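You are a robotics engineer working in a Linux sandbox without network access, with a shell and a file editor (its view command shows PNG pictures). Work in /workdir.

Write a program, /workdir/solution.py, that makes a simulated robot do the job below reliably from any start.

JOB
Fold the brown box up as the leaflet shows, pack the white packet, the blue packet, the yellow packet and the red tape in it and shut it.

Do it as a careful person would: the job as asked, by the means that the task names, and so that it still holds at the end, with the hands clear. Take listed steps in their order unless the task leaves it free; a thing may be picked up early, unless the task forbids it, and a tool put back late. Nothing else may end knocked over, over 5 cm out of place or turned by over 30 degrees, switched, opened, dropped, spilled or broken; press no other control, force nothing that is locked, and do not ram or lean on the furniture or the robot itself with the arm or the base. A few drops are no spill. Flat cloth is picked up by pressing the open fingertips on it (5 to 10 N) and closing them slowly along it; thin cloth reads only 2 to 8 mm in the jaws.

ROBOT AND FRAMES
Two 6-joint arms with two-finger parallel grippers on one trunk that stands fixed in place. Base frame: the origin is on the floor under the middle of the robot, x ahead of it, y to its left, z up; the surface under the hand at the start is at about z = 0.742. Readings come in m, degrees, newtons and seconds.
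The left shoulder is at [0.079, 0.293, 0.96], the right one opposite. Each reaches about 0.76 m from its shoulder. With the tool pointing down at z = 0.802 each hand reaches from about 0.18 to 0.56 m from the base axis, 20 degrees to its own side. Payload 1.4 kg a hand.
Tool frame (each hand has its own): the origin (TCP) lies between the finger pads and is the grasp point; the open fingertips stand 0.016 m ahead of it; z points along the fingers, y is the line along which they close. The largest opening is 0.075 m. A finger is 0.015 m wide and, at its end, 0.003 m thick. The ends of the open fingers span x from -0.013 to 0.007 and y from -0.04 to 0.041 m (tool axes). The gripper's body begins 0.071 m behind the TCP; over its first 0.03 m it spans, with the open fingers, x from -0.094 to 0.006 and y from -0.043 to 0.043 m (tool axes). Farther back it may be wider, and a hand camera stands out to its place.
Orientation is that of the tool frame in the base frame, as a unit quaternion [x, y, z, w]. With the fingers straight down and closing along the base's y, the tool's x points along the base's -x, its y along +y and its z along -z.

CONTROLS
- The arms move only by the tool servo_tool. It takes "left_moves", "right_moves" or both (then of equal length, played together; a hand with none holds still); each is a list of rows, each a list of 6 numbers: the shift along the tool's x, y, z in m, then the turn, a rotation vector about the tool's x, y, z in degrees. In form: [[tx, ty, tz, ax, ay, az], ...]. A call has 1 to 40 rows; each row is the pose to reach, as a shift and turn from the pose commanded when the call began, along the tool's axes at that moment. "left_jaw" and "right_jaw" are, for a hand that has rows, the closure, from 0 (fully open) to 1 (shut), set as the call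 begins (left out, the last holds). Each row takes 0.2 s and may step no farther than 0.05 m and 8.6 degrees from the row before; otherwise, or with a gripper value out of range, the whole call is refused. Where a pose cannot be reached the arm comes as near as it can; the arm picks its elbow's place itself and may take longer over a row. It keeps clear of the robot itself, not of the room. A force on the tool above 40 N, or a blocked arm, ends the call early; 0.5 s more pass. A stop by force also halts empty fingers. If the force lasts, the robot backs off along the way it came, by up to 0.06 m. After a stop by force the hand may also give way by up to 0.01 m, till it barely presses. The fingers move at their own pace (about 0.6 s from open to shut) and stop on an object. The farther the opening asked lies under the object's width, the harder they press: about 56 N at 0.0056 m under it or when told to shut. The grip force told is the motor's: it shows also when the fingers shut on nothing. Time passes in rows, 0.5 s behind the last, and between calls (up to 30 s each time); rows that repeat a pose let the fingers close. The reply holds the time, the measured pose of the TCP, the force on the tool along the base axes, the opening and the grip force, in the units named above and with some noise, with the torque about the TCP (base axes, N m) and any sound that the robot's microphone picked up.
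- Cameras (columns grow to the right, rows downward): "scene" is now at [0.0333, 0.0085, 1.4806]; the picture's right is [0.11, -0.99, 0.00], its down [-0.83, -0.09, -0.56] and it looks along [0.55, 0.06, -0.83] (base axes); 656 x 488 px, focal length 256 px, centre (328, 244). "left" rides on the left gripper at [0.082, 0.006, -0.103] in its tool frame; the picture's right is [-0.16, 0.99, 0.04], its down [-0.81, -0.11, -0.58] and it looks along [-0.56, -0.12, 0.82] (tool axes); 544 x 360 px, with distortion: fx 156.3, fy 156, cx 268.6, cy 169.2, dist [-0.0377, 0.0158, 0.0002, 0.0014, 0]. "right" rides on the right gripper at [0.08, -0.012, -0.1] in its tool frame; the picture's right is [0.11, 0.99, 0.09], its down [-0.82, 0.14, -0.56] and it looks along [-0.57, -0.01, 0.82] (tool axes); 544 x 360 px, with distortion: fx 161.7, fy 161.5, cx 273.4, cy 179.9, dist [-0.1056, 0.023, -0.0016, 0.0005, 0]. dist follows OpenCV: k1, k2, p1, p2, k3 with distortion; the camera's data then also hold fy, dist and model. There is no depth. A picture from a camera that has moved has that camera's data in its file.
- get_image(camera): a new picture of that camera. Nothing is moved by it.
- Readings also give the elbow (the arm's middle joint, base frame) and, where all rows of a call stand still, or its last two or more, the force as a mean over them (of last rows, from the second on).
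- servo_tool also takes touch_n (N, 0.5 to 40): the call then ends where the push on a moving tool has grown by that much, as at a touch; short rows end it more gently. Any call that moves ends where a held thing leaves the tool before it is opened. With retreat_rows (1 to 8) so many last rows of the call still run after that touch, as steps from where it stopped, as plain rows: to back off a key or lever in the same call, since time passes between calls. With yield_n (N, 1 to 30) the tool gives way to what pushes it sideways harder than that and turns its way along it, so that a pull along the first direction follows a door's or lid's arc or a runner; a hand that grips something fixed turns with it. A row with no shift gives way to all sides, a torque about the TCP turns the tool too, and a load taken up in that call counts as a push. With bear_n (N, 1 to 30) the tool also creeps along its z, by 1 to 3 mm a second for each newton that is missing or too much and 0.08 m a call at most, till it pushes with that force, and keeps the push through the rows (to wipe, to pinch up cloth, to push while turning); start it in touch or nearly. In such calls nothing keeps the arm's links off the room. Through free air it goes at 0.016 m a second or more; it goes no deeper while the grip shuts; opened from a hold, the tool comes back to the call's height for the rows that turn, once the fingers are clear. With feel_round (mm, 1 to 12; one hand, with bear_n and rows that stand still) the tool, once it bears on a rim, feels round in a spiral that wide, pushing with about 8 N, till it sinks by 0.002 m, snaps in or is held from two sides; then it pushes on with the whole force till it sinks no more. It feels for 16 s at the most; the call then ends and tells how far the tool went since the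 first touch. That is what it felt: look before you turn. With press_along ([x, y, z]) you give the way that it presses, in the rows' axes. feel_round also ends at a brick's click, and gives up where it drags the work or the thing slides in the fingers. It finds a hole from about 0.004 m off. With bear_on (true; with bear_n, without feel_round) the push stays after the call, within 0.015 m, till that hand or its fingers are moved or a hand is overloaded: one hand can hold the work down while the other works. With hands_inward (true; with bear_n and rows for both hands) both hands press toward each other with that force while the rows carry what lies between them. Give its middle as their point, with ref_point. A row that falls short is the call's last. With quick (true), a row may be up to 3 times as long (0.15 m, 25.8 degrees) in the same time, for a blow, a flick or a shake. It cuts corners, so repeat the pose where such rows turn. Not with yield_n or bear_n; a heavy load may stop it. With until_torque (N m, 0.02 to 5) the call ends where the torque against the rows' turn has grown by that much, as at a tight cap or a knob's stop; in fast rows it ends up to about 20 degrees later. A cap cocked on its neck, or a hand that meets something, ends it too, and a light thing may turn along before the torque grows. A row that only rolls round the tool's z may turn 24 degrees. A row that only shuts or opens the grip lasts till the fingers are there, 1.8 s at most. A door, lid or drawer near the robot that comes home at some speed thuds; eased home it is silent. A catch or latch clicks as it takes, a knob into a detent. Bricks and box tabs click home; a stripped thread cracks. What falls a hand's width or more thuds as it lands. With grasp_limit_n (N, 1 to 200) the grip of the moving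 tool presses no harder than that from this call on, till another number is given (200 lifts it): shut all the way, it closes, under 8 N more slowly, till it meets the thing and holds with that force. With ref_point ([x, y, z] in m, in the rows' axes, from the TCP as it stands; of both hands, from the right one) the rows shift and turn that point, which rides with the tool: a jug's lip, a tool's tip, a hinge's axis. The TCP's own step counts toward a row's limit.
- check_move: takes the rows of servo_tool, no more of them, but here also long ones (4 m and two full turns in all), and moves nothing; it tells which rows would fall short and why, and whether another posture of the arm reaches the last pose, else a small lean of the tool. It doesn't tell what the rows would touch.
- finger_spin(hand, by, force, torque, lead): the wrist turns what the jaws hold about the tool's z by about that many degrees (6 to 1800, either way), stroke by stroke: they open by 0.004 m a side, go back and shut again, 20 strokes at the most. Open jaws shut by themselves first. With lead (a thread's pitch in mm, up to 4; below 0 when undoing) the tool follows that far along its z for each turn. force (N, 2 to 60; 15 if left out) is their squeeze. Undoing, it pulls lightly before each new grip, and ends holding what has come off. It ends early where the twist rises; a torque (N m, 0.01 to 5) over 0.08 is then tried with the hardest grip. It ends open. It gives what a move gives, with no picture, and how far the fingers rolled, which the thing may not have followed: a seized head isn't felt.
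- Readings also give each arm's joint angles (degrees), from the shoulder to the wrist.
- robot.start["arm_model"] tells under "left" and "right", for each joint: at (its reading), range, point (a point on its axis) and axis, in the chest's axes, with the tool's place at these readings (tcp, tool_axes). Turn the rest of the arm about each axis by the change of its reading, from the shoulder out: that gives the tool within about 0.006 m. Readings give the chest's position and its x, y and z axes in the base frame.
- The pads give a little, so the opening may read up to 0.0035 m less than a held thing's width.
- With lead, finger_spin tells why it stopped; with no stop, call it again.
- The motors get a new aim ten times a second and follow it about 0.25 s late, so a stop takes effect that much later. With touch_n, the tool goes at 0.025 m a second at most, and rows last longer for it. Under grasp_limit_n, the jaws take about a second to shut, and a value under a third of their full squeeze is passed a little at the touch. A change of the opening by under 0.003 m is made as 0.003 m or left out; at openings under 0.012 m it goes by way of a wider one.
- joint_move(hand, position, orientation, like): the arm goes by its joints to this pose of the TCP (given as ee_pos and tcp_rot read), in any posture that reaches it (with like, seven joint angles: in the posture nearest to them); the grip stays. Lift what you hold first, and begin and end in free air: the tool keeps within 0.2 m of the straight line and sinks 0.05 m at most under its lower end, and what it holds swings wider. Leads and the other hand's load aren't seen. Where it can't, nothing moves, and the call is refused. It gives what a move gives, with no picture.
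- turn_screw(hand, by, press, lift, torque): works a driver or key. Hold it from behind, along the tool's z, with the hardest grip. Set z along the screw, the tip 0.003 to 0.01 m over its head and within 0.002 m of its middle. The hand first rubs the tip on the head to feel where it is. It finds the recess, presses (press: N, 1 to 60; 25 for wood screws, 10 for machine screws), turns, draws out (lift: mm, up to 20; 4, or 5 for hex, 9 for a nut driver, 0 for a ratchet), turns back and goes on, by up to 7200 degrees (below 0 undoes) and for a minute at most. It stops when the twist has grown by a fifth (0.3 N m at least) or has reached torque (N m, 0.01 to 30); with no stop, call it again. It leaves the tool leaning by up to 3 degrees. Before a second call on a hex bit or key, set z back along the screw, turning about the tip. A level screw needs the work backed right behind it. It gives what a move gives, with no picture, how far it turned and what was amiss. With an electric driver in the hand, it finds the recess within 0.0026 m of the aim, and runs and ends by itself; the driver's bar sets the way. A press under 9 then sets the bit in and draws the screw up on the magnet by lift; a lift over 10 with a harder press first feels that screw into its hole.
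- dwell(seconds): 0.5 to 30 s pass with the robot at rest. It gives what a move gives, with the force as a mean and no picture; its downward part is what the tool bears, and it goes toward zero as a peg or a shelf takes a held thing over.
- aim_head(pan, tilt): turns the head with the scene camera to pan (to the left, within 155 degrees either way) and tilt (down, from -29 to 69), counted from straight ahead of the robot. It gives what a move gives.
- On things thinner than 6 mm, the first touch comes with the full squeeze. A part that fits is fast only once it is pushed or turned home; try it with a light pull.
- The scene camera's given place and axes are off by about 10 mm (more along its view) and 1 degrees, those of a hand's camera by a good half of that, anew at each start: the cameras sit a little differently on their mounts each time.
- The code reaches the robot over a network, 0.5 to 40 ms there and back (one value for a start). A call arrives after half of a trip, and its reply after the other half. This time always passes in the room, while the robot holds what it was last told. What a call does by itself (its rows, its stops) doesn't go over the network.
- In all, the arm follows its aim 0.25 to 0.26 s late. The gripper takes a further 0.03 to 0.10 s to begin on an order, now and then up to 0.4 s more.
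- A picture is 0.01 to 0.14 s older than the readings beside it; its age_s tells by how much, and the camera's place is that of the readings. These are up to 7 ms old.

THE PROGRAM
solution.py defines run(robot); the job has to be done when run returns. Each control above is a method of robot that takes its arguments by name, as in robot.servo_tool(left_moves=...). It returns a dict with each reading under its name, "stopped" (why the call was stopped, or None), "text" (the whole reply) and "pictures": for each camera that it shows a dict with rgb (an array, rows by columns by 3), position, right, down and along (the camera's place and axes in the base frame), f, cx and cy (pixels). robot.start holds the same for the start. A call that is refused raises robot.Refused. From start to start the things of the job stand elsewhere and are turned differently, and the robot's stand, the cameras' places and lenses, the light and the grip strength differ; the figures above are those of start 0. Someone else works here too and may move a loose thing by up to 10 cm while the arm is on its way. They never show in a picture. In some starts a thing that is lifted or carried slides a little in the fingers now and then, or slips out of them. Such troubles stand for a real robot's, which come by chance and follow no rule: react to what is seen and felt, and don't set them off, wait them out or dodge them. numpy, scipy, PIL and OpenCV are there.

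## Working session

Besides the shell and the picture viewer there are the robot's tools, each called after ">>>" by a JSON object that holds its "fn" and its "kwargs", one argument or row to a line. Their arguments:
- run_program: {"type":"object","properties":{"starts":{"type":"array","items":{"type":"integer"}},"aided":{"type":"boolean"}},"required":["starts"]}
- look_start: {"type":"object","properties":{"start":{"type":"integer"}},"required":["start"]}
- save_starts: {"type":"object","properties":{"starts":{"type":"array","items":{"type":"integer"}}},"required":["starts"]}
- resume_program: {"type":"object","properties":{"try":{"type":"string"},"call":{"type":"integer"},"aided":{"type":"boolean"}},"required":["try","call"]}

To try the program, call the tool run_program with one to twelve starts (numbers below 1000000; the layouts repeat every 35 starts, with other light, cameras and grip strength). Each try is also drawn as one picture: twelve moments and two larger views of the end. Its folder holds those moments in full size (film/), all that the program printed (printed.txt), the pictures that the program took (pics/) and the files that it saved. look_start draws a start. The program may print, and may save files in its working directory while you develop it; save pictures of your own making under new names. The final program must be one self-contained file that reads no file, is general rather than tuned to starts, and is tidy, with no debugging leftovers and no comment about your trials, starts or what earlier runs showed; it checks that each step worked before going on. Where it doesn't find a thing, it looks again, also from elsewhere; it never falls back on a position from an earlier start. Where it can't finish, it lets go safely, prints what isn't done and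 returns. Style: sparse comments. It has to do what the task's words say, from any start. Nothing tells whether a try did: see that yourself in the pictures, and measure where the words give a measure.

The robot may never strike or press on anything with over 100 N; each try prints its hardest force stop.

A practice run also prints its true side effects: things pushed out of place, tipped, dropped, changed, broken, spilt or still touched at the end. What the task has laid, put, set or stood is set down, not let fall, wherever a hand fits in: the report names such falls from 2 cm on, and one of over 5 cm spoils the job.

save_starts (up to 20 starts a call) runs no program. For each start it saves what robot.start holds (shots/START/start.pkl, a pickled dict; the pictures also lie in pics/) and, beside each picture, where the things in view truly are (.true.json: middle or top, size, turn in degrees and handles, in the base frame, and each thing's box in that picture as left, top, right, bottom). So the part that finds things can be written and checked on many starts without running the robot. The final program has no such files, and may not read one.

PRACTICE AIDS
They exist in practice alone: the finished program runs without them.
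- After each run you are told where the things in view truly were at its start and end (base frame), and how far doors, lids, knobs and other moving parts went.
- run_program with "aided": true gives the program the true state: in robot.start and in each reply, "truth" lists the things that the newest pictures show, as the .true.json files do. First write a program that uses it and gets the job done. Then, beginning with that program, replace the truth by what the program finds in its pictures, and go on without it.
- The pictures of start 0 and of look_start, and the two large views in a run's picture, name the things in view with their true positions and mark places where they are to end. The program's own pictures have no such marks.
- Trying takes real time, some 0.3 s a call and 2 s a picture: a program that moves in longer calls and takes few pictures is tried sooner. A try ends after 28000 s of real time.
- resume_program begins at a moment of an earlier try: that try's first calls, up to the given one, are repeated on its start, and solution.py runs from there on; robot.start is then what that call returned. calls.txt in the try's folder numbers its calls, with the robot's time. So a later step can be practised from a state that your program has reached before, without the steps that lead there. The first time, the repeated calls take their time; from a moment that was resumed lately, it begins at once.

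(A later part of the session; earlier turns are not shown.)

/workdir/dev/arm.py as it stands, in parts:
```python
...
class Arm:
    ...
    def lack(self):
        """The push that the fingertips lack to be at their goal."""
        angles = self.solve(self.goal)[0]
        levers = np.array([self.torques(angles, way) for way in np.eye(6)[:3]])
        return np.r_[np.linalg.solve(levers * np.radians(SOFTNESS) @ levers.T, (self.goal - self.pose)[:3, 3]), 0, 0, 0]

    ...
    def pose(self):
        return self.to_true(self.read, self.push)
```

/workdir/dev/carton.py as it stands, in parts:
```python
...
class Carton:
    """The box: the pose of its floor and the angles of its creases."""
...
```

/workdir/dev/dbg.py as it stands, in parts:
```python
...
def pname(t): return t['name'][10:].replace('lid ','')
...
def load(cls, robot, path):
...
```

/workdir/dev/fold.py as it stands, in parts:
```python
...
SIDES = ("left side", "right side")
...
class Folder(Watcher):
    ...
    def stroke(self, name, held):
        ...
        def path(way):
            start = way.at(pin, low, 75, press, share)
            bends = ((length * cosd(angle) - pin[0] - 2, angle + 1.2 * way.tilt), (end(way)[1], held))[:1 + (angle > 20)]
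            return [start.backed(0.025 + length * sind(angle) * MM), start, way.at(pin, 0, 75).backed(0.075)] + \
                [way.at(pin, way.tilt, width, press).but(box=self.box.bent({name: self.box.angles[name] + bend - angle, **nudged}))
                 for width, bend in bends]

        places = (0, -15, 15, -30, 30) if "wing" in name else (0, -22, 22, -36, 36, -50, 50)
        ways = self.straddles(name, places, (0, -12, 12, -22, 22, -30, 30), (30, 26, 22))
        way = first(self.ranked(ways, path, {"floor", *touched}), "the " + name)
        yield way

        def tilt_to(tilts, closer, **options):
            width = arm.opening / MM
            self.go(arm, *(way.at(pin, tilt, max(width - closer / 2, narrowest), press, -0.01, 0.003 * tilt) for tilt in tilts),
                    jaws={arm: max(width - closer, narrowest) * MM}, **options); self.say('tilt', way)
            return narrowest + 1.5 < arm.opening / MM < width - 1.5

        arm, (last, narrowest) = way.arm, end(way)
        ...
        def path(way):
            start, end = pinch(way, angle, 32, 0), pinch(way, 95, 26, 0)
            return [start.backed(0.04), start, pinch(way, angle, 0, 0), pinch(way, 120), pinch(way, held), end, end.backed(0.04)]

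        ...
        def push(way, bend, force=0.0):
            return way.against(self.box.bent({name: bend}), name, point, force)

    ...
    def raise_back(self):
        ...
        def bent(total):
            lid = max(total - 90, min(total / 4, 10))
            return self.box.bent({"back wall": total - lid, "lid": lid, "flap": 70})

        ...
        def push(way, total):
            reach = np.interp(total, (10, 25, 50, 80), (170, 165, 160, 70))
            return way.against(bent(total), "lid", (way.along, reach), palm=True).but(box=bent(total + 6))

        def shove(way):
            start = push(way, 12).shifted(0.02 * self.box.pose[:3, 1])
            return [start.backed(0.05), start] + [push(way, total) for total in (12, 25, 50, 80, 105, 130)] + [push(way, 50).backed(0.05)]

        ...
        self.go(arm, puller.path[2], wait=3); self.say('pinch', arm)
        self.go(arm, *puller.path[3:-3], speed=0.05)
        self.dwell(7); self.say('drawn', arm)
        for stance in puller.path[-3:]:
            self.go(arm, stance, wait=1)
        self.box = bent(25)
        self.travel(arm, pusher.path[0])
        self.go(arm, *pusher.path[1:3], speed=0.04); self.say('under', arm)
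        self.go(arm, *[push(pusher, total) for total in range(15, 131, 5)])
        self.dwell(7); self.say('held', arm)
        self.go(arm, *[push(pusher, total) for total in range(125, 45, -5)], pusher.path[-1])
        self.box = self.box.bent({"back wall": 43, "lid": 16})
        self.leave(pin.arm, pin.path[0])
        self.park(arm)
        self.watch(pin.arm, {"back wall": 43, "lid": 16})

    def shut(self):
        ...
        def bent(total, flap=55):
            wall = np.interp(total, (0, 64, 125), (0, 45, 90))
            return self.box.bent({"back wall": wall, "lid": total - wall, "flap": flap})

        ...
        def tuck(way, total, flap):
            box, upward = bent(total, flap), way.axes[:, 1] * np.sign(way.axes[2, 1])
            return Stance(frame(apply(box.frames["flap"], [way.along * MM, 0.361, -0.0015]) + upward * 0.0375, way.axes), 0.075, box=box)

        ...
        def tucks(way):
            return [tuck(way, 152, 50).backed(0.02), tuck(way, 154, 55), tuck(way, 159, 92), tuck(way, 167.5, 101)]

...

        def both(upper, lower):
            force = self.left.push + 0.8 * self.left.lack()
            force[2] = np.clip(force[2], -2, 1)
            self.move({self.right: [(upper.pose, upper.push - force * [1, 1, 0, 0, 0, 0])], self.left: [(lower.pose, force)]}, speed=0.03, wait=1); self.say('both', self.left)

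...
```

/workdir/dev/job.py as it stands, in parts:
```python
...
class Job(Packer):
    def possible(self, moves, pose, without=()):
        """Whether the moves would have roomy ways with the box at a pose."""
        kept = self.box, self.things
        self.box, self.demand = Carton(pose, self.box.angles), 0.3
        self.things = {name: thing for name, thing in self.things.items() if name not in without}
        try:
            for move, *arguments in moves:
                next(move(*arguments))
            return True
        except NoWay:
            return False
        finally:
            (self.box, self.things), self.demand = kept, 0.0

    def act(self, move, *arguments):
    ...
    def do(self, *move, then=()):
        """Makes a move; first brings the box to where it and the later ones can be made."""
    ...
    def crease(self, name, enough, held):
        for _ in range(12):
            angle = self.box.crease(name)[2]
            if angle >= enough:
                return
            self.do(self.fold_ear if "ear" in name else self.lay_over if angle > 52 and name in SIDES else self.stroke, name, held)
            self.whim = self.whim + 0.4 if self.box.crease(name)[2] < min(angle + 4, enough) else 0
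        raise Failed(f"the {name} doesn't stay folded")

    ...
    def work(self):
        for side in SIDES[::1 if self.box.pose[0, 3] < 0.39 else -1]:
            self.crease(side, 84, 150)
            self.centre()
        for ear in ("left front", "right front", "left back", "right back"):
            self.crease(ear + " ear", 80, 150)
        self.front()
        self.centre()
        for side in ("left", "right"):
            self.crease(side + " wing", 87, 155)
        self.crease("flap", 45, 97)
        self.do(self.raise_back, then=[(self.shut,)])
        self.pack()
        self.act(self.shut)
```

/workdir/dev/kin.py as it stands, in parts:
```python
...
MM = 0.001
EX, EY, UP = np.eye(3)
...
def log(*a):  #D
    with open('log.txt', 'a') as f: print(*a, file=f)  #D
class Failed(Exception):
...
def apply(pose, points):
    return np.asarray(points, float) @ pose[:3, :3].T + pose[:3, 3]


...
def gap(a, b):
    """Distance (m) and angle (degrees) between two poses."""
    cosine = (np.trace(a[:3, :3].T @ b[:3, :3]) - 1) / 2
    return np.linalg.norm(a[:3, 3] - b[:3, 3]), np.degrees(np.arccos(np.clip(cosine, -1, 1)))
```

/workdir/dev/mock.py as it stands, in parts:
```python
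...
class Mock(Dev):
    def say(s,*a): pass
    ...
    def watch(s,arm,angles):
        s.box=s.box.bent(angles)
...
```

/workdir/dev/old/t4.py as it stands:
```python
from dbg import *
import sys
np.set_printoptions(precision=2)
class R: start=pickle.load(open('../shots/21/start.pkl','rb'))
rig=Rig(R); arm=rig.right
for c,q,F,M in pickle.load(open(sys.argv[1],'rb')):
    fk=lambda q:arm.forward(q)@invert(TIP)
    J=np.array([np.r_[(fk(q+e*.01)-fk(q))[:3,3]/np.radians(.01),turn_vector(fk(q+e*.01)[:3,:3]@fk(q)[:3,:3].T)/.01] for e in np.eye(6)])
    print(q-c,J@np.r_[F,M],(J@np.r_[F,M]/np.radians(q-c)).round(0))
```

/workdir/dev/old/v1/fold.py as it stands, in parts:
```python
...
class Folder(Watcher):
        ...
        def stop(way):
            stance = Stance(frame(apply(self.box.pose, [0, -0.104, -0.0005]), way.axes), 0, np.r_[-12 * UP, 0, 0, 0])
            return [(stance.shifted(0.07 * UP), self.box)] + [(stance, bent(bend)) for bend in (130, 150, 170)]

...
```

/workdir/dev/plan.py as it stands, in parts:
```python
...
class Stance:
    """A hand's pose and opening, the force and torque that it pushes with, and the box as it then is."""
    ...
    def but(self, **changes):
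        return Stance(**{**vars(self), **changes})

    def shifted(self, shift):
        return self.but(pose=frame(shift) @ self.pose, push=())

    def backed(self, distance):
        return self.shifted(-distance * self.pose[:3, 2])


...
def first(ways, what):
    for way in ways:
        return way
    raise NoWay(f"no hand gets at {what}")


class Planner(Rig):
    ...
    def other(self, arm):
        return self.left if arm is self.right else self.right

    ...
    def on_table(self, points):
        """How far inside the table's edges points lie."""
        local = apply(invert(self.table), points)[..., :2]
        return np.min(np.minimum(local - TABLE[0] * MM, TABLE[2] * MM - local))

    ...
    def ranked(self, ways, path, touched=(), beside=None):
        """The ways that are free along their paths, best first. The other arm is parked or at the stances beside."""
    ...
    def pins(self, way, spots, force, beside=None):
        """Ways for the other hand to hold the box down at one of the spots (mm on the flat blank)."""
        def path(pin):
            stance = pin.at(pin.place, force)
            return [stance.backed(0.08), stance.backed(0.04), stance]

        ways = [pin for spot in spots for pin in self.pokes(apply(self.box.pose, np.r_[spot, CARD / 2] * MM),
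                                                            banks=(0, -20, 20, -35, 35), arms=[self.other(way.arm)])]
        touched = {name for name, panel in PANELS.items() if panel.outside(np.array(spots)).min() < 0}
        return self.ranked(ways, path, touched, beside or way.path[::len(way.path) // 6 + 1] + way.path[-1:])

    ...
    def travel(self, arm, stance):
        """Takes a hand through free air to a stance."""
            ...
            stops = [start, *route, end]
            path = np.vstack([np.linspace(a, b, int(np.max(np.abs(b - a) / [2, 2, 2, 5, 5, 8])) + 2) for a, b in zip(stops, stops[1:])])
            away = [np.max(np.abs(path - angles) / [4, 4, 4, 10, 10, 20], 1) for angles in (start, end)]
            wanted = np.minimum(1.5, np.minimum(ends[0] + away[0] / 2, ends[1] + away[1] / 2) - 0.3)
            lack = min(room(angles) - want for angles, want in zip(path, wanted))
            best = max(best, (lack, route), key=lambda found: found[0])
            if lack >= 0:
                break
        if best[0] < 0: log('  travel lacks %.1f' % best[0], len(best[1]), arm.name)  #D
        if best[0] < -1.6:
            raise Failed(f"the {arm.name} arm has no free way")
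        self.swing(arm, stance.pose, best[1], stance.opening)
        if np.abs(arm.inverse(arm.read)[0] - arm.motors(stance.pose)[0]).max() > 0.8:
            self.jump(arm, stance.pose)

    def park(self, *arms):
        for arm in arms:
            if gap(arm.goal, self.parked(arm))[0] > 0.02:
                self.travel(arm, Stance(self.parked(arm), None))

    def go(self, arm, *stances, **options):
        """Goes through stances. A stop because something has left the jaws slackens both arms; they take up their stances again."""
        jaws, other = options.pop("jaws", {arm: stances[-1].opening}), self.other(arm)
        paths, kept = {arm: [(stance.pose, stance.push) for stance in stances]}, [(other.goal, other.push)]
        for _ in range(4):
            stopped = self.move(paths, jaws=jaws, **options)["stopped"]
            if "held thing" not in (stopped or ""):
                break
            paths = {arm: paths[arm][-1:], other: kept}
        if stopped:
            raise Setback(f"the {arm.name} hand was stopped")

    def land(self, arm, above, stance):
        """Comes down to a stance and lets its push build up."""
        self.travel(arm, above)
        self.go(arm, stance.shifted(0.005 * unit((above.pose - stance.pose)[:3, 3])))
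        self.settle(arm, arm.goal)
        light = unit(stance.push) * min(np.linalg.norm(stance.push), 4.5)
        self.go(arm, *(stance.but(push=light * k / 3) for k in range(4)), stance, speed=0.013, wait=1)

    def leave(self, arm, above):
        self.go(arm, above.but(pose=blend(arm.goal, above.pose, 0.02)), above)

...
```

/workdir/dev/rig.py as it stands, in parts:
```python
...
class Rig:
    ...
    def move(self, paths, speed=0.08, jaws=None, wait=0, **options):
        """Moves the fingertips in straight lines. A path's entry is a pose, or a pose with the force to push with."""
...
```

View /workdir/view/a.png

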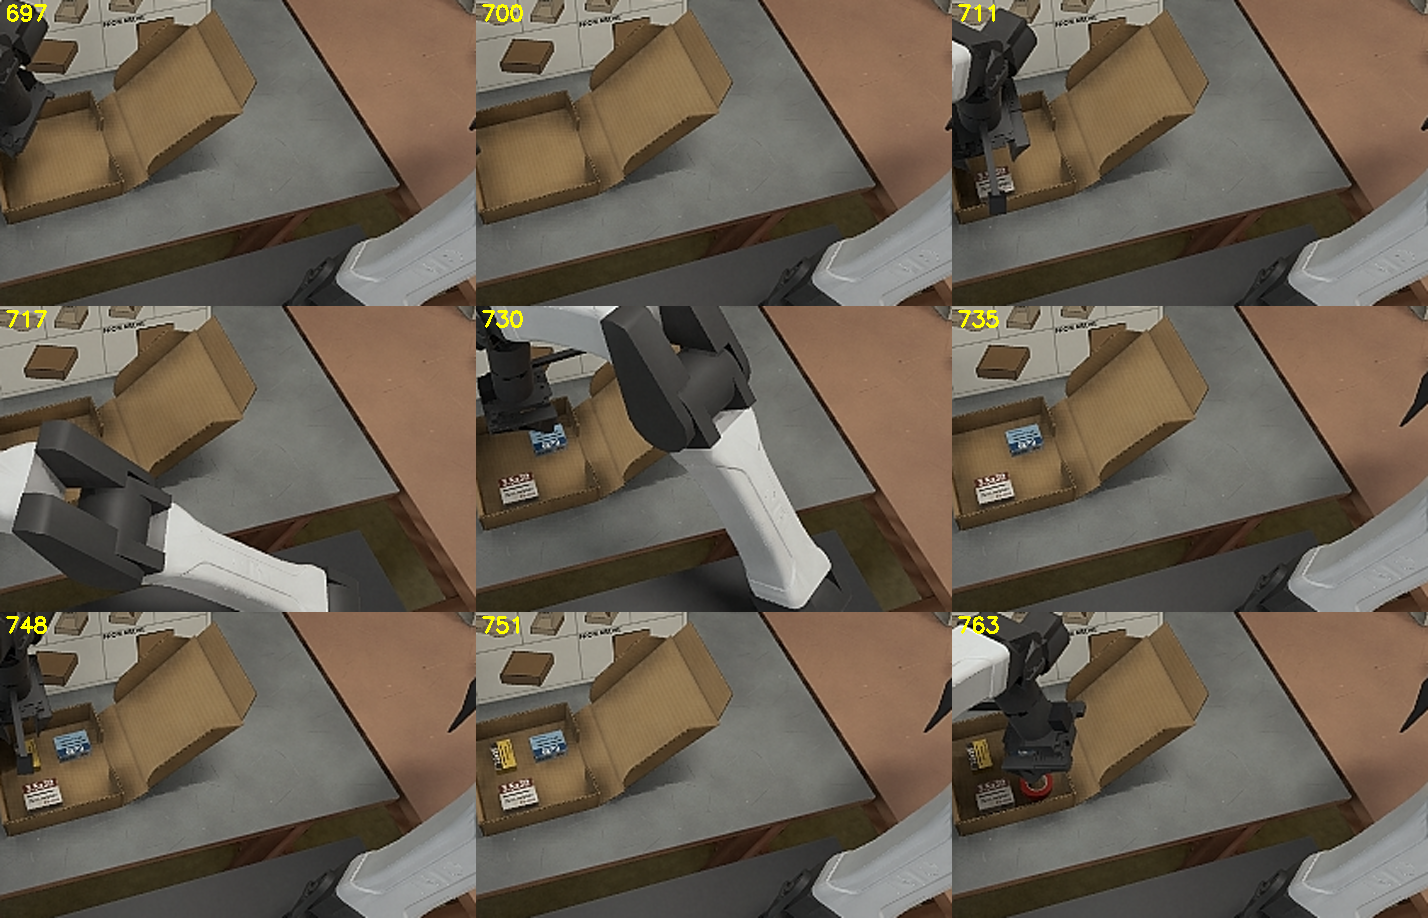

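```bash
cd /workdir/dev && cat > r2.py <<'E'
from dbg import *
import sys
for c in sys.argv[2:]:
    d=pickle.load(open(f'/workdir/runs/{sys.argv[1]}/rec/{c}.pkl','rb'))
    print(c,{pname(t):(t['now'],d['age'].get(k)) for k,t in d['state'][3].items() if 'now' in t and pname(t) in('flap','lid','back wall')})
E
python3 r2.py 099_start39 697 700 711 717 730 735 748 751 763; sed -n '711,736p' ../runs/099_start39/calls.txt | cut -c1-150; cat mock.py
```

```text
697 {'back wall': (39.8, 697), 'flap': (23.5, 692), 'lid': (6.9, 697)}
700 {'back wall': (39.8, 697), 'flap': (23.5, 692), 'lid': (6.9, 697)}
711 {'back wall': (39.8, 711), 'flap': (23.5, 692), 'lid': (6.9, 711)}
717 {'back wall': (39.8, 711), 'flap': (23.5, 712), 'lid': (6.9, 712)}
730 {'back wall': (39.7, 730), 'flap': (23.5, 712), 'lid': (6.9, 730)}
735 {'back wall': (39.7, 730), 'flap': (23.5, 731), 'lid': (6.9, 730)}
748 {'back wall': (39.7, 748), 'flap': (23.5, 731), 'lid': (6.9, 748)}
751 {'back wall': (39.7, 748), 'flap': (23.5, 751), 'lid': (6.9, 748)}
763 {'back wall': (39.7, 763), 'flap': (23.5, 757), 'lid': (6.9, 763)}
711 1445.8 s get_image
712 1451.8 s servo_tool
713 1461.0 s servo_tool
714 1462.5 s servo_tool
715 1463.3 s joint_move
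716 1463.4 s get_image
717 1463.4 s get_image
718 1464.6 s servo_tool
719 1465.5 s servo_tool
720 1466.5 s servo_tool
721 1467.5 s servo_tool
722 1469.0 s servo_tool
723 1471.2 s servo_tool
724 1473.2 s servo_tool
725 1478.8 s servo_tool
726 1480.7 s servo_tool
727 1481.9 s servo_tool
728 1483.6 s servo_tool
729 1483.7 s get_image
730 1483.7 s get_image
731 1492.5 s servo_tool
732 1497.5 s servo_tool
733 1498.3 s joint_move
734 1498.3 s get_image
735 1498.4 s get_image
736 1499.6 s servo_tool
from dbg import *
import sys, kin, traceback
class Fake:
    calls=0; Refused=KeyError
    def __init__(s,st): s.start=st
    def dwell(s,**k): pass
class Mock(Dev):
    def say(s,*a): pass
    def send(s,rows,jaws=None,**o):
        for a,r in rows.items():
            a.aim=r[-1]; q,g=a.motors(a.goal,a.push); a.read=a.forward(q+g*SAG/(SAG+SOFTNESS))
            if jaws and a in jaws: a.opening=jaws[a] or (o.get('grasp_limit_n')==10)*s.width
        return dict(stopped=None)
    def planned(s,m,a,w):
        Dev.planned(s,m,a,w)
        if m.__name__==s.stop: raise Failed('stop')
        if m.__name__=='carry': s.width=w[1].width
    def jump(s,a,p): a.goal=a.aim=p; a.read=a.forward(a.motors(p)[0])
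    def watch(s,arm,angles):
        s.box=s.box.bent(angles)
    def watch_thing(s,arm,name): pass
    def dwell(s,t): pass
def setup(n):
    L=pickle.load(open('/workdir/dev/layouts.pkl','rb'))[n]
    m=Mock(Fake(pickle.load(open(f'/workdir/shots/{n}/start.pkl','rb')))); m.width=0
    m.box=Carton(L['b']@frame([0,0,.0015])); m.furnish(L['t'],L['t']@frame([.355,0,0]))
    m.things={k:Thing(k,frame([*t['centre'][:2],L['z']],turn(UP*t['yaw']))) for k,t in L['T'].items() if k in SIZES}
    for a in m.arms: m.jump(a,m.parked(a))
    return m
if __name__=='__main__':
  for n in map(int,sys.argv[1:]):
    os.makedirs(f'/tmp/mock/{n}',exist_ok=True); os.chdir(f'/tmp/mock/{n}'); open('log.txt','w'); t0=time.time()
    m=setup(n); res='ok'; m.stop=os.environ.get('STOP')
    try: m.work()
    except Failed as e: res=f'FAILED {e} {WHYS}'
    T=open('log.txt').read()
    print(n,'%.0fs'%(time.time()-t0),'drags',T.count('0 drag'),'carries',T.count('0 carry'),'slides',T.count('0 slide'),'lacks',T.count('lacks'),res,flush=True)
```

```bash
cd /workdir && for s in 3 8 88 94; do echo == $s; awk '/^[0-9]+ /{f=/wing/} f' runs/092_start$s/log.txt | grep -E "^[0-9]|held|watch|SETB|#" | cut -c1-120 | tail -9; done; sed -n 1,26p runs/099_start39/log.txt | cut -c1-140; cat dev/watch.py
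```

```text
== 3
604 stroke right wing 155 r(0,0,0,30)1.0
  611 held -20,4,24,31: r 90,254,17 e6,1,3 F0,-1,26 o51.2 | box423,-21/177 Rw=66
  620 watch: | box423,-22/177 Rw=36
620 stroke right wing 155 r(0,0,0,30)1.0
  630 held -27,4,-1,19: r 73,255,11 e5,2,2 F1,-1,27 o30.4 | box423,-21/177 Rw=110
  636 watch: | Rw=64
636 lay_over right wing 155 r(0,0,0,28)1.0
  645 held -42,5,-36,7: r 51,253,6 e-5,0,-9 F4,-0,18 o6.5 |
  650 watch: | Rw=103
== 8
588 stroke right wing 155 r(0,0,0,30)1.0
  597 held -20,5,24,32: r 90,254,18 e4,1,4 F1,0,26 o51.8 | box416,-14/179 Rw=59
  606 watch: | box416,-15/179 Rw=32
606 stroke right wing 155 r(0,0,0,30)1.0
  617 held -26,5,-1,20: r 74,255,12 e4,2,4 F2,-1,29 o28.7 | box416,-14/179 Rw=109
  627 watch: | Rw=63
627 lay_over right wing 155 r(0,0,0,28)1.0
  637 held -41,5,-35,8: r 53,254,7 e-3,1,-8 F4,1,19 o6.6 |
  642 watch: | Rw=103
== 88
504 stroke right wing 155 r(0,0,0,30)1.0
  512 held -21,4,25,32: r 90,253,18 e4,0,3 F-0,-0,26 o53.1 | Rw=68
  518 watch: | Rw=37
518 stroke right wing 155 r(0,0,0,30)1.0
  529 held -29,4,-3,20: r 72,253,12 e4,0,3 F1,-1,28 o30.6 | Rw=115
  538 watch: | Rw=67
538 lay_over right wing 155 r(0,0,0,28)1.0
  547 held -39,5,-32,8: r 54,253,6 e-2,0,-8 F-1,-1,19 o8.0 |
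  552 watch: |
== 94
524 stroke right wing 155 r(0,0,0,30)1.0
  532 held -19,5,24,31: r 89,252,18 e5,-1,3 F0,-0,27 o50.2 | box423,-10/178 Rw=63
  538 watch: | Rw=35
538 stroke right wing 155 r(0,0,0,30)1.0
  546 held -28,5,-1,21: r 74,253,13 e5,0,4 F1,-0,28 o31.3 | box422,-10/178 Rw=107
  552 watch: | box423,-10/178 Rw=61
552 lay_over right wing 155 r(0,0,0,28)1.0
  561 held -40,5,-34,8: r 51,252,7 e-6,-1,-8 F1,-0,20 o6.9 |
  566 watch: | Rw=103
542 stroke right wing 158 r(15,0,22,30)0.9
  549 press -22,5,53,0: r 103,240,2 e2,2,0 F2,-0,33 o75.0 | box400,-61/172 B=313,122,759/141 LBe=84 Ls=90 Lw=88 R=593,143,758/104 RBe=92 Rs=
  551 squeeze -22,5,45,0: r 100,240,2 e2,2,0 F7,-1,32 o67.2 | box399,-61/172
  552 break -22,7,26,35: r 90,239,21 e-1,1,0 F2,0,24 o55.4 |
  553 held -22,7,25,36: r 90,239,22 e3,1,4 F2,-0,25 o55.2 |
  562 watch: | box400,-62/173 fw=90 in=98 top=81
562 drag  l(0,180,0,90)1.0 [420. -65. 180.]
  570 watch: | box421,-62/180 RFe=90
570 stroke right wing 158 r(0,180,0,30)1.0
  580 held -19,5,28,33: r 94,252,19 e6,-1,4 F0,1,26 o55.0 | box419,-62/180 Rw=16
  586 watch: |
586 stroke right wing 158 r(0,0,0,30)1.0
  594 held -15,5,27,31: r 92,253,18 e8,0,4 F2,-0,24 o48.7 | box420,-61/-180 Rw=60
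  600 watch: | Rw=31
600 stroke right wing 158 r(0,0,0,30)1.0
  612 held -25,5,-4,18: r 74,253,12 e6,-0,4 F1,-0,27 o24.8 | box419,-61/-180 Rw=114
  618 watch: | box420,-61/-180 Rw=66
618 stroke right wing 158 r(0,0,0,30)1.0
  628 held -46,5,-22,16: r 55,251,10 e4,-2,3 F1,-0,25 o26.7 | box419,-61/-180 Rw=149
  634 watch: | box420,-61/-180 Rw=88
634 stroke flap 97 r(22,180,0,30)1.0
  643 held -21,4,27,33: r 25,336,18 e3,6,3 F2,2,26 o56.3 | box420,-64/-180 flap=50
  654 watch: | box420,-62/-180
654 stroke flap 97 r(22,180,0,30)1.0
  666 held -27,4,8,24: r 24,320,14 e2,1,2 F1,2,27 o40.5 | flap=96
  672 watch: | box420,-61/-180 flap=56
from plan import *

# ---------------------------------------------------------------- looking


class Watcher(Planner):
    def survey_poses(self, arm):
        """Poses that show the blank to the hand's camera with the joints set as differently as may be."""
        random, found, box = np.random.default_rng(0), [], self.box.pose
        edge = apply(box, rim(OUTLINE, 15)[0] * MM)
        others = [self.shape(self.other(arm), self.parked(self.other(arm)), 0.075)]
        for tries in range(8000):
            place = apply(box, random.uniform([-0.1, -0.3, 0.09], [0.18, 0.3, 0.18]))
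            heading = np.degrees(np.arctan2(*(place - arm.points[0])[1::-1]))
            pitch, lean, roll = random.uniform([-55, -40, -95], [15, 40, 95])
            pose = frame(place, turn(heading * UP) @ turn(pitch * EY) @ turn(lean * EX) @ turn(roll * UP) @ DOWN)
            seen = apply(invert(pose @ arm.bracket), edge)
            x, y = (seen[:, :2] / np.maximum(seen[:, 2:], 1e-3)).T
            if np.mean((np.abs(x) < 1.5) & (y > -0.95) & (y < np.where(np.abs(x) > 0.9, 0.8, 0))) < 0.62 - tries / 50000:
                continue
            angles, margin = arm.inverse(pose)
            if margin > 6 and self.room(arm, angles, 0.075, edge, edge, others) > 1.3:
                found.append((angles / [20, 25, 30, 25, 25, 60], pose))
            if len(found) == 80:
                break
        chosen = found[:1]
        while len(chosen) < min(7, len(found)):
            chosen.append(max(found, key=lambda f: min(np.linalg.norm(f[0] - c[0]) for c in chosen)))
        return [pose for _, pose in sorted(chosen, key=lambda c: c[0][5])]

    def find_table(self, view):
        near = self.box.pose @ frame([-0.22, 0.08, -CARD / 2 * MM], turn(180 * UP))
        leaflet, score = seek(view, 5 * np.log(view.rgb.min(2) + 10), LEAFLET, near, (150, 280, 39), STAND)
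        table, _ = seek(view, 3 * np.log(view.rgb.sum(2) + 30), TABLE, leaflet @ frame([-0.355, 0, 0]), (30, 30, 3))
        log('table %.2f %.2f' % (score, _), six(table), six(invert(table) @ leaflet))  #D
        self.furnish(table, leaflet)

    def furnish(self, table, leaflet):
        """Sets up what the arms keep clear of: the leaflet and whatever may stand beyond the table's ends."""
        self.table = table
        self.leaflet = apply(leaflet @ STAND, corners(np.linspace(-210, 210, 29), np.linspace(0, 307, 21), [0]) * MM)
        beyond = corners(range(-150, 500, 20), [sign * y for sign in (1, -1) for y in (435, 455, 480, 505, 540, 580)], [0])
        beyond[:, 2] = np.clip(np.abs(beyond[:, 1]) - 425, 15, 80)
        self.beyond = apply(table, beyond * MM)

    def survey(self):
        """Finds the blank and uses it as a target to calibrate the arms and cameras."""
        for arm in self.arms:
            self.jump(arm, arm.forward(np.r_[arm.inverse(arm.read)[0][0], arm.inverse(self.parked(arm))[0][1:]]))
            self.jump(arm, self.parked(arm))
        self.robot.aim_head(pan=-15, tilt=60)
        self.things = {}
        views = [self.look()]
        warmth = 15 * (views[0].rgb[..., 0] - views[0].rgb[..., 2]) / (views[0].rgb.sum(2) + 30)
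        box, score = seek(views[0], warmth, OUTLINE, frame([0.45, 0, 0.7435], turn(180 * UP)), (300, 480, 180))
        self.box = Carton(box)
        self.find_table(views[0])
        for arm in self.arms:
            for pose in self.survey_poses(arm):
                self.travel(arm, Stance(pose, 0.075))
                views.append(self.look(arm))
            self.park(arm)
        for reaches in ((30, 25, 16, 10, 6, 3, 2), (12, 6, 3, 2, 2)):
            traced = [(view, trace_blank(view, box, reaches if view.arm else (5, 3, 2))) for view in views]
            self.head, box, misses, x = calibrate(self.arms, box, [t for t in traced if t[1]])
            for view in views:
                view.pose = view.placed(self.head)
        self.box = Carton(box)
        self.find_table(views[0])
        for arm in self.arms:
            arm.goal = arm.pose
        log('survey %.2f' % score, ''.join('01'[t[1] is not None] for t in traced), np.abs(misses).max(1), '\n', x[:18], '\n', x[18:36], '\n', x[36:42], box[:3, 3] * 1000, turn_vector(box[:3, :3]))  #D
        return views

    def peeks(self, place, distance):
        """Pictures of a place from one vantage after another."""
        ways = self.pokes(place, (15, 0, 30, 45, 60), (0, -60, 60))
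        for way in self.ranked(ways, lambda way: [Stance(frame(place, way.axes), 0.075).backed(distance)]):
            self.park(self.other(way.arm))
            self.travel(way.arm, way.path[0])
            yield self.look(way.arm)
```

```bash
cd /workdir && tail -32 runs/070*/log.txt | cut -c1-170; cat dev/t4.py dev/mall.sh
```

```text
790 lid: r 0.1,68.1,59.4 e0,-4,4 F2,0,3 o66.6 | box421,7,750/180/0 LBe=90 RBe=90 RFe=90 Rw=99 bw=90 flap=55 fw=90 in=94 lid=61 top=85
793 flap 58 [-0.1  0.5 -0.5]: r 2.1,70.1,58.8 e2,-2,1 F1,0,-0 o66.3 l 0.1,-65.8,114.7 e0,-0,-0 F-0,-0,1 o74.9 | box421,1,750/-180/0 Lw=97 flap=61 lid=69
794 flap 64 [-0.1  0.6 -0.6]: r 2.1,70.1,58.7 e2,-2,1 F0,1,-1 o66.3 l 0.9,-64.1,111.4 e1,-1,-1 F0,-2,1 o74.9 | flap=62 lid=70
795 flap 70 [-0.2  0.7 -0.5]: r 2.2,69.9,58.7 e2,-2,1 F-1,1,-0 o66.3 l 0.9,-63.5,108.5 e1,-2,-1 F1,-2,0 o74.9 | flap=65
796 flap 76 [-0.2  1.  -0.4]: r 2.2,69.9,58.4 e2,-2,1 F2,2,1 o66.3 l 0.8,-60.8,105.4 e1,-2,-2 F-3,0,1 o74.9 | flap=71 lid=71
797 flap 82 [-0.3  1.2  0. ]: r 2.1,70.1,58.5 e2,-2,1 F-1,2,1 o66.6 l 0.5,-59.3,104.8 e1,-3,-1 F0,-3,-0 o74.9 | box422,1,750/-180/0 flap=74
798 flap 88 [-0.3  1.8 -0.1]: r 3.6,70.7,58.1 e4,-1,0 F0,3,1 o66.6 l -0.2,-54.4,103.8 e-0,-1,-1 F3,-3,0 o74.9 | box421,1,750/179/0 bw=89 flap=82 lid=72
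799 flap 92 [-0.3  2.  -0. ]: r 3.6,70.9,58.0 e4,-1,0 F1,3,1 o66.6 l 0.0,-53.3,103.9 e0,-2,1 F1,-3,1 o74.9 | bw=88 flap=84
800 flap 92 [-0.3  2.5 -0.4]: r 3.7,71.0,58.0 e4,-1,0 F1,3,-1 o66.6 l 0.0,-51.5,104.4 e0,-0,1 F2,-3,1 o74.9 | LBe=89 flap=87
803 down 72 [-0.3  2.6 -0.7]: r 3.4,70.8,54.8 e3,-1,3 F-0,2,2 o66.6 l 0.2,-53.5,93.4 e0,-1,-0 F1,-1,1 o74.9 | Rs=89 flap=88 lid=75
804 down 75 [-0.4  2.7 -0.7]: r 3.6,71.0,52.9 e4,-1,4 F-0,3,2 o66.6 l -0.0,-53.9,84.4 e-0,0,0 F1,-2,1 o74.9 | flap=89 lid=78
805 down 77 [-0.4  2.7 -0.7]: r 3.3,70.8,49.6 e3,-1,3 F1,2,1 o66.6 l -1.0,-54.3,79.9 e-1,0,4 F-0,-3,1 o74.9 | box422,1,750/179/0 RBe=89 bw=87 flap=90 lid=79
806 in 95 [-0.4  3.  -1.7]: r 2.8,70.9,47.5 e3,-1,2 F3,2,2 o66.6 l -1.8,-53.4,77.1 e-2,-0,1 F0,-2,2 o74.9 | box423,1,750/179/0 bw=86 lid=80
807 in 98 [-0.2  3.3 -2. ]: r 2.5,70.6,47.6 e2,-1,2 F-0,2,2 o66.6 l -1.9,-51.6,76.3 e-2,-0,1 F0,-3,1 o74.9 | flap=94
808 in 101 [-0.   3.4 -2. ]: r 2.6,70.6,47.4 e3,-1,1 F-0,4,1 o66.6 l -1.6,-49.0,74.7 e-2,1,-1 F1,-3,1 o74.9 | flap=99 lid=81
810 deep [ 0.2  3.1 -1.7]: r 2.4,70.0,44.1 e2,-1,2 F1,2,6 o66.8 l -0.3,-49.5,68.6 e-0,0,-5 F-0,-3,-0 o74.9 | box422,1,750/180/0 Ls=89 bw=87 flap=98 lid=83
== saved i at call 810 box422,1,750/180/0 Ls=89 RBe=89 RFe=90 Rs=89 Rw=99 bw=87 flap=98 fw=90 in=94 lid=83 top=85
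811 away: r 1.7,70.4,41.5 e2,-1,1 F1,1,4 o66.8 l 0.1,-59.7,77.4 e0,-2,-1 F-1,1,0 o74.9 | box422,2,750/180/0 flap=91 fw=89 lid=85
813 lid: r 1.4,70.6,37.9 e1,-1,1 F0,-1,4 o66.8 | Rw=98 flap=90 lid=88
814 lid: r 0.3,71.8,32.3 e0,1,-2 F1,1,7 o65.0 | Ls=90 Rs=90 bw=88 flap=85 fw=90 lid=94
815 lid: r 1.2,69.9,32.4 e1,-1,1 F-3,1,7 o64.5 |
816 press: r 1.0,70.1,32.3 e1,-1,1 F0,0,13 o64.2 |
817 off: r 0.8,100.5,72.1 e1,-0,0 F1,-0,-0 o66.0 | box422,4,750/180/0 RBe=90
820 wait: |
821 wait: |
822 wait: |
import sys; sys.path.insert(0,'/workdir/dev')
import os; os.chdir('/tmp')
from mock import *
class M(Mock):
    def ease(s,arm,path,touched,others):
        e=Mock.ease(s,arm,path,touched,others); s.tr.append((arm.name[0],len(path),round(e,1),s.why)); return e
m=setup(8); m.stop=None; m.__class__=M
m.box=Carton(frame([.42,-.02,m.box.pose[2,3]],turn(180*UP)),{**STANDING,'left side':90,'right side':90,'left front ear':90,'right front ear':90,'left back ear':86,'right back ear':86,'left wing':95,'right wing':95,'flap':56})
for f in (m.raise_back,m.shut):
    m.tr=[]
    try: print([describe(w) for w in next(f())])
    except NoWay as e: print(e)
    print([t for t in m.tr if t[3]!='reach'])
cd /workdir/dev; export OMP_NUM_THREADS=1; (python3 mock.py $(seq 0 2 34) > /tmp/m0.txt 2>&1 & python3 mock.py $(seq 1 2 34) > /tmp/m1.txt 2>&1; wait); sort -n /tmp/m0.txt /tmp/m1.txt | cut -c1-200
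```

```bash
cd /workdir/dev && mkdir -p old/v4 && cp *.py old/v4/ && python3 - <<'E'
import re
s=open('fold.py').read()
a=s.index("        def both(upper, lower):")
s=s[:a]+'''        def both(upper, lower, angle, press=0.0):
            force = np.clip(self.left.push + 0.8 * self.left.lack(), -np.r_[5, 5, 2, 0, 0, 0], np.r_[5, 5, 1, 0, 0, 0])
            upper, lower = push(lid, upper, press), tuck(flap, lower, angle)
            paths = {self.right: [(upper.pose, upper.push - force * [1, 1, 0, 0, 0, 0])], self.left: [(lower.pose, force)]}
            stopped = self.move(paths, speed=0.03, wait=1)["stopped"]; self.say('both', self.left)
            return not stopped and gap(self.left.pose, lower.pose)[0] < 0.011

        self.park(self.right)
        self.land(self.left, *stop.path)
        self.travel(self.right, lid.path[0])
        self.go(self.right, *[push(lid, total, np.interp(total, (78, 135), (0, 2))) for total in np.linspace(start, 140, 20)], speed=0.06); self.say('round', self.right)
        self.leave(self.left, stop.path[0])
        self.watch(self.left, {"back wall": 90, "lid": 47})
        self.go(self.right, *[push(lid, total, 2) for total in (145, 150, 156)], speed=0.04); self.say('lid', self.right)
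        rest = self.box.angles["flap"]
        self.box = bent(155, rest)
        self.travel(self.left, tuck(flap, 152, rest - 6).backed(0.045))
        self.go(self.left, tuck(flap, 152, rest - 6), tuck(flap, 154, rest))
        steps = [(154, 159, angle) for angle in (*np.arange(rest + 3, 92, 6), 92, 92)] + [(total - 3, total, 92) for total in (162, 165, 167.5)]
        tucked = all(both(*step) for step in steps + [(165, 167.5, angle) for angle in range(95, 108, 3)] + [(169, 168, 107, 5)])
        away = Stance(self.left.pose, 0.075).shifted(0.006 * UP - 0.01 * self.box.pose[:3, 1])
        self.go(self.left, away, away.backed(0.05), speed=0.04); self.say('away', self.left)
        if tucked:
            self.go(self.right, *[push(lid, total, 5) for total in (174, 177, 180)], push(lid, 180, 12), speed=0.03, wait=10); self.say('press', self.right)
            self.go(self.right, push(lid, 180), push(lid, 180).shifted(0.004 * (UP + self.box.pose[:3, 1])), lid.path[-1], speed=0.02)
            self.box = bent(180, 87)
        else:
            self.park(self.left)
            self.go(self.right, *[push(lid, total) for total in range(155, 75, -10)], push(lid, 80).backed(0.05))
            self.box = self.box.bent({"back wall": 54, "lid": 44, "flap": 60})
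        self.park(self.right)
        self.watch(self.left, {name: self.box.angles[name] for name in ("back wall", "lid", "flap")})
'''
s=s.replace("return [tuck(way, 152, 50).backed(0.02), tuck(way, 154, 55)","return [tuck(way, 152, 50).backed(0.045), tuck(way, 154, 55)")
s=s.replace("(12, 25, 50, 80, 105, 130)]","(12, 25, 50, 80, 100, 120)]").replace("range(15, 131, 5)","range(15, 121, 5)").replace("range(125, 45, -5)","range(115, 45, -5)")
s=s.replace('{"back wall": 43, "lid": 16}','{"back wall": 42, "lid": 13}')
s=s.replace('''        way = first(self.ranked(ways, path, {"floor", *touched}), "the " + name)
''','''        if low:  # The outer finger must not catch on the table's edge in place of the card's.
            ways = [way for way in ways if abs(self.on_table(apply(way.hinge, np.r_[way.along, length, 0] * MM)) - 0.004) > 0.012]
            for way in ways:
                way.cost += (abs(way.lean) > 15) / 2
        way = first(self.ranked(ways, path, {"floor", *touched}), "the " + name)
''')
open('fold.py','w').write(s)
s=open('plan.py').read()
s=s.replace('''            return [stance.backed(0.08), stance.backed(0.04), stance]

''','''            return [stance.backed(0.08), stance.backed(0.04), *(stance.but(box=other.box) for other in beside[1:] if other.box), stance]

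        beside = beside or way.path[::len(way.path) // 6 + 1] + way.path[-1:]
''').replace("touched, beside or way.path[::len(way.path) // 6 + 1] + way.path[-1:])","touched, beside)")
open('plan.py','w').write(s)
s=open('job.py').read()
s=s.replace('''self.lay_over if angle > 52 and name in SIDES else''','''self.lay_over if angle > 52 and held > 140 else''').replace('''" wing", 87, 155)''','''" wing", 88, 152)''')
s=s.replace('''        for side in SIDES[::1 if self.box.pose[0, 3] < 0.39 else -1]:
''','''        sides = SIDES[::1 if self.box.pose[0, 3] < 0.39 else -1]
        for side in sides[::1 if self.possible([(self.stroke, sides[0], 150)], self.box.pose, demand=0.0) else -1]:
''').replace("def possible(self, moves, pose, without=()):","def possible(self, moves, pose, without=(), demand=0.3):").replace("Carton(pose, self.box.angles), 0.3","Carton(pose, self.box.angles), demand")
open('job.py','w').write(s)
E
export OMP_NUM_THREADS=1; time python3 t4.py 2>&1 | cut -c1-600; time python3 mock.py 3; grep -B1 -A1 lacks /tmp/mock/3/log.txt; tail -8 /tmp/mock/3/log.txt
```

```text
['r(0,180,30,60)1.0', 'r(-40,0,180,40)0.9', 'l(30,-45,-20)0.1']
[('r', 12, np.float64(0.2), 'touched'), ('r', 12, np.float64(0.4), 'touched'), ('r', 12, 1.0, 'touched'), ('r', 9, np.float64(0.4), 'touched'), ('r', 9, np.float64(0.9), 'touched'), ('l', 7, np.float64(-4.6), 'things5'), ('l', 7, np.float64(-2.4), 'things4'), ('l', 7, np.float64(-3.7), 'things5'), ('l', 7, np.float64(-4.6), 'things5'), ('l', 7, np.float64(-0.7), 'arm2'), ('l', 7, np.float64(-3.7), 'things5'), ('l', 7, np.float64(-0.0), 'arm2'), ('l', 7, np.float64(-3.4), 'things5'), ('l', 7, np.float64(-0.9), 'arm1'), ('l', 7, np.float64(-4.1), 'things5'), ('l', 7, np.float64(-0.3), 'things4')
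['r(-36,0,180,0)0.8', 'l(35,0,180,0)1.0', 'l(25,0,180,0)1.0']
[('r', 8, np.float64(0.8), 'things'), ('r', 8, np.float64(0.8), 'things'), ('l', 4, 1.0, 'arm'), ('l', 2, 1.0, 'table')]
3 1s drags 0 carries 0 slides 0 lacks 0 FAILED the right side doesn't stay folded {}
0 lay_over right side 150 r(0,180,0,22)1.0
  SETBACK the right side slips from the fingers
0 lay_over right side 150 r(-25,180,-12,28)1.0
  SETBACK the right side slips from the fingers
0 lay_over right side 150 r(-50,180,0,22)1.0
  SETBACK the right side slips from the fingers
0 lay_over right side 150 r(0,180,-12,28)1.0
  SETBACK the right side slips from the fingers
real	0m7.301s
user	0m7.160s
sys	0m0.081s

real	0m1.502s
user	0m1.444s
sys	0m0.052s
```

```bash
cd /workdir/dev && python3 - <<'E'
s=open('fold.py').read()
s=s.replace('"lid": lid, "flap": 70})','"lid": lid, "flap": np.interp(total, (30, 80), (70, 50))})')
open('fold.py','w').write(s)
s=open('mock.py').read()
s=s.replace("(o.get('grasp_limit_n')==10)*s.width","{10:s.width,25:.003}.get(o.get('grasp_limit_n'),0)")
open('mock.py','w').write(s)
s=open('plan.py').read()
s=s.replace("log('  travel lacks %.1f' % best[0], len(best[1]), arm.name)","log('  travel lacks %.1f' % best[0], len(best[1]), arm.name, np.round(ends, 1))")
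open('plan.py','w').write(s)
E
export OMP_NUM_THREADS=1; time python3 mock.py 3 4; grep -B1 -A1 lacks /tmp/mock/[34]/log.txt; tail -8 /tmp/mock/3/log.txt
```

```text
3 21s drags 2 carries 5 slides 0 lacks 1 ok
4 18s drags 1 carries 4 slides 0 lacks 1 ok
/tmp/mock/3/log.txt-0 shut r(-36,0,180,0)1.0 l(35,0,180,0)1.0 l(25,0,180,0)1.0
/tmp/mock/3/log.txt:  travel lacks -0.5 2 left [1.6 5.8]
--
/tmp/mock/4/log.txt-0 shut r(-36,8,180,0)0.8 l(35,0,180,0)1.0 l(25,0,180,0)1.0
/tmp/mock/4/log.txt:  travel lacks -0.5 2 left [1.6 5.8]
0 raise_back r(0,180,30,60)1.0 r(-40,0,180,40)1.0 l(15,45,-20)0.3
0 carry white packet slots l()1.0 l(90,0)0.7
0 carry blue packet slots l()1.0 l(0,14)1.0
0 carry yellow packet slots l()1.0 l(180,14)1.0
0 carry red tape spots l()0.8 l(300,34)0.8
0 carry red tape slots l()0.0 l(90,0)1.0
0 shut r(-36,0,180,0)1.0 l(35,0,180,0)1.0 l(25,0,180,0)1.0
  travel lacks -0.5 2 left [1.6 5.8]
real	0m39.298s
user	0m39.023s
sys	0m0.075s
```

```bash
cd /workdir/dev && python3 - <<'E'
s=open('job.py').read()
s=s.replace('''        self.act(self.shut)
''','''        for _ in range(4):
            self.do(self.shut)
            if self.box.angles["back wall"] + self.box.angles["lid"] > 172:
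                return
        raise Failed("the lid doesn't stay shut")
''')
open('job.py','w').write(s)
E
sed -i 's/python3 mock.py \$(seq 0 2 34) > \/tmp\/m0.txt 2>&1 & python3 mock.py \$(seq 1 2 34) > \/tmp\/m1.txt 2>&1; wait); sort -n \/tmp\/m0.txt \/tmp\/m1.txt/echo ${@:-$(seq 0 34)} | xargs -n1 -P2 timeout 300 python3 mock.py > \/tmp\/m0.txt 2>\&1); sort -n \/tmp\/m0.txt/' mall.sh; cat mall.sh; time bash mall.sh
```

```text
cd /workdir/dev; export OMP_NUM_THREADS=1; (echo ${@:-$(seq 0 34)} | xargs -n1 -P2 timeout 300 python3 mock.py > /tmp/m0.txt 2>&1); sort -n /tmp/m0.txt | cut -c1-200
0 22s drags 3 carries 4 slides 1 lacks 1 ok
1 18s drags 1 carries 5 slides 0 lacks 1 ok
2 27s drags 2 carries 4 slides 0 lacks 1 ok
3 21s drags 2 carries 5 slides 0 lacks 1 ok
4 18s drags 1 carries 4 slides 0 lacks 1 ok
5 16s drags 1 carries 4 slides 0 lacks 1 ok
6 18s drags 2 carries 4 slides 1 lacks 1 ok
7 21s drags 2 carries 4 slides 0 lacks 1 ok
8 19s drags 2 carries 4 slides 0 lacks 1 ok
9 49s drags 2 carries 20 slides 0 lacks 0 FAILED the things don't get into the box {}
10 22s drags 3 carries 4 slides 0 lacks 1 ok
11 31s drags 2 carries 5 slides 0 lacks 1 ok
12 17s drags 1 carries 4 slides 0 lacks 1 ok
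13 18s drags 2 carries 4 slides 0 lacks 1 ok
14 21s drags 1 carries 4 slides 1 lacks 2 ok
15 20s drags 2 carries 4 slides 0 lacks 1 ok
16 17s drags 0 carries 0 slides 0 lacks 0 FAILED no hand gets at the blue packet {'reach': 4169, 'plate0': 1333, 'arm0': 508, 'plate1': 5, 'plate': 3, 'arm1': 2, 'leaflet0': 12, 'things1': 4, 'things0
17 114s drags 7 carries 23 slides 0 lacks 0 FAILED the things don't get into the box {}
18 18s drags 2 carries 4 slides 0 lacks 1 ok
19 20s drags 2 carries 4 slides 0 lacks 1 ok
20 20s drags 1 carries 4 slides 0 lacks 1 ok
21 20s drags 1 carries 4 slides 1 lacks 1 ok
22 24s drags 3 carries 5 slides 0 lacks 1 ok
23 26s drags 3 carries 5 slides 0 lacks 1 ok
24 23s drags 1 carries 6 slides 0 lacks 1 ok
25 19s drags 2 carries 4 slides 0 lacks 1 ok
26 18s drags 2 carries 4 slides 0 lacks 1 ok
27 18s drags 2 carries 4 slides 0 lacks 1 ok
28 32s drags 4 carries 6 slides 0 lacks 1 ok
29 55s drags 6 carries 6 slides 1 lacks 2 ok
30 24s drags 3 carries 4 slides 0 lacks 1 ok
31 22s drags 2 carries 5 slides 0 lacks 1 ok
32 27s drags 1 carries 5 slides 0 lacks 1 ok
33 26s drags 0 carries 6 slides 0 lacks 0 FAILED the box doesn't get to a place where it can be worked on {}
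34 25s drags 2 carries 5 slides 0 lacks 1 ok
real	7m49.596s
user	15m10.907s
sys	0m2.160s
```

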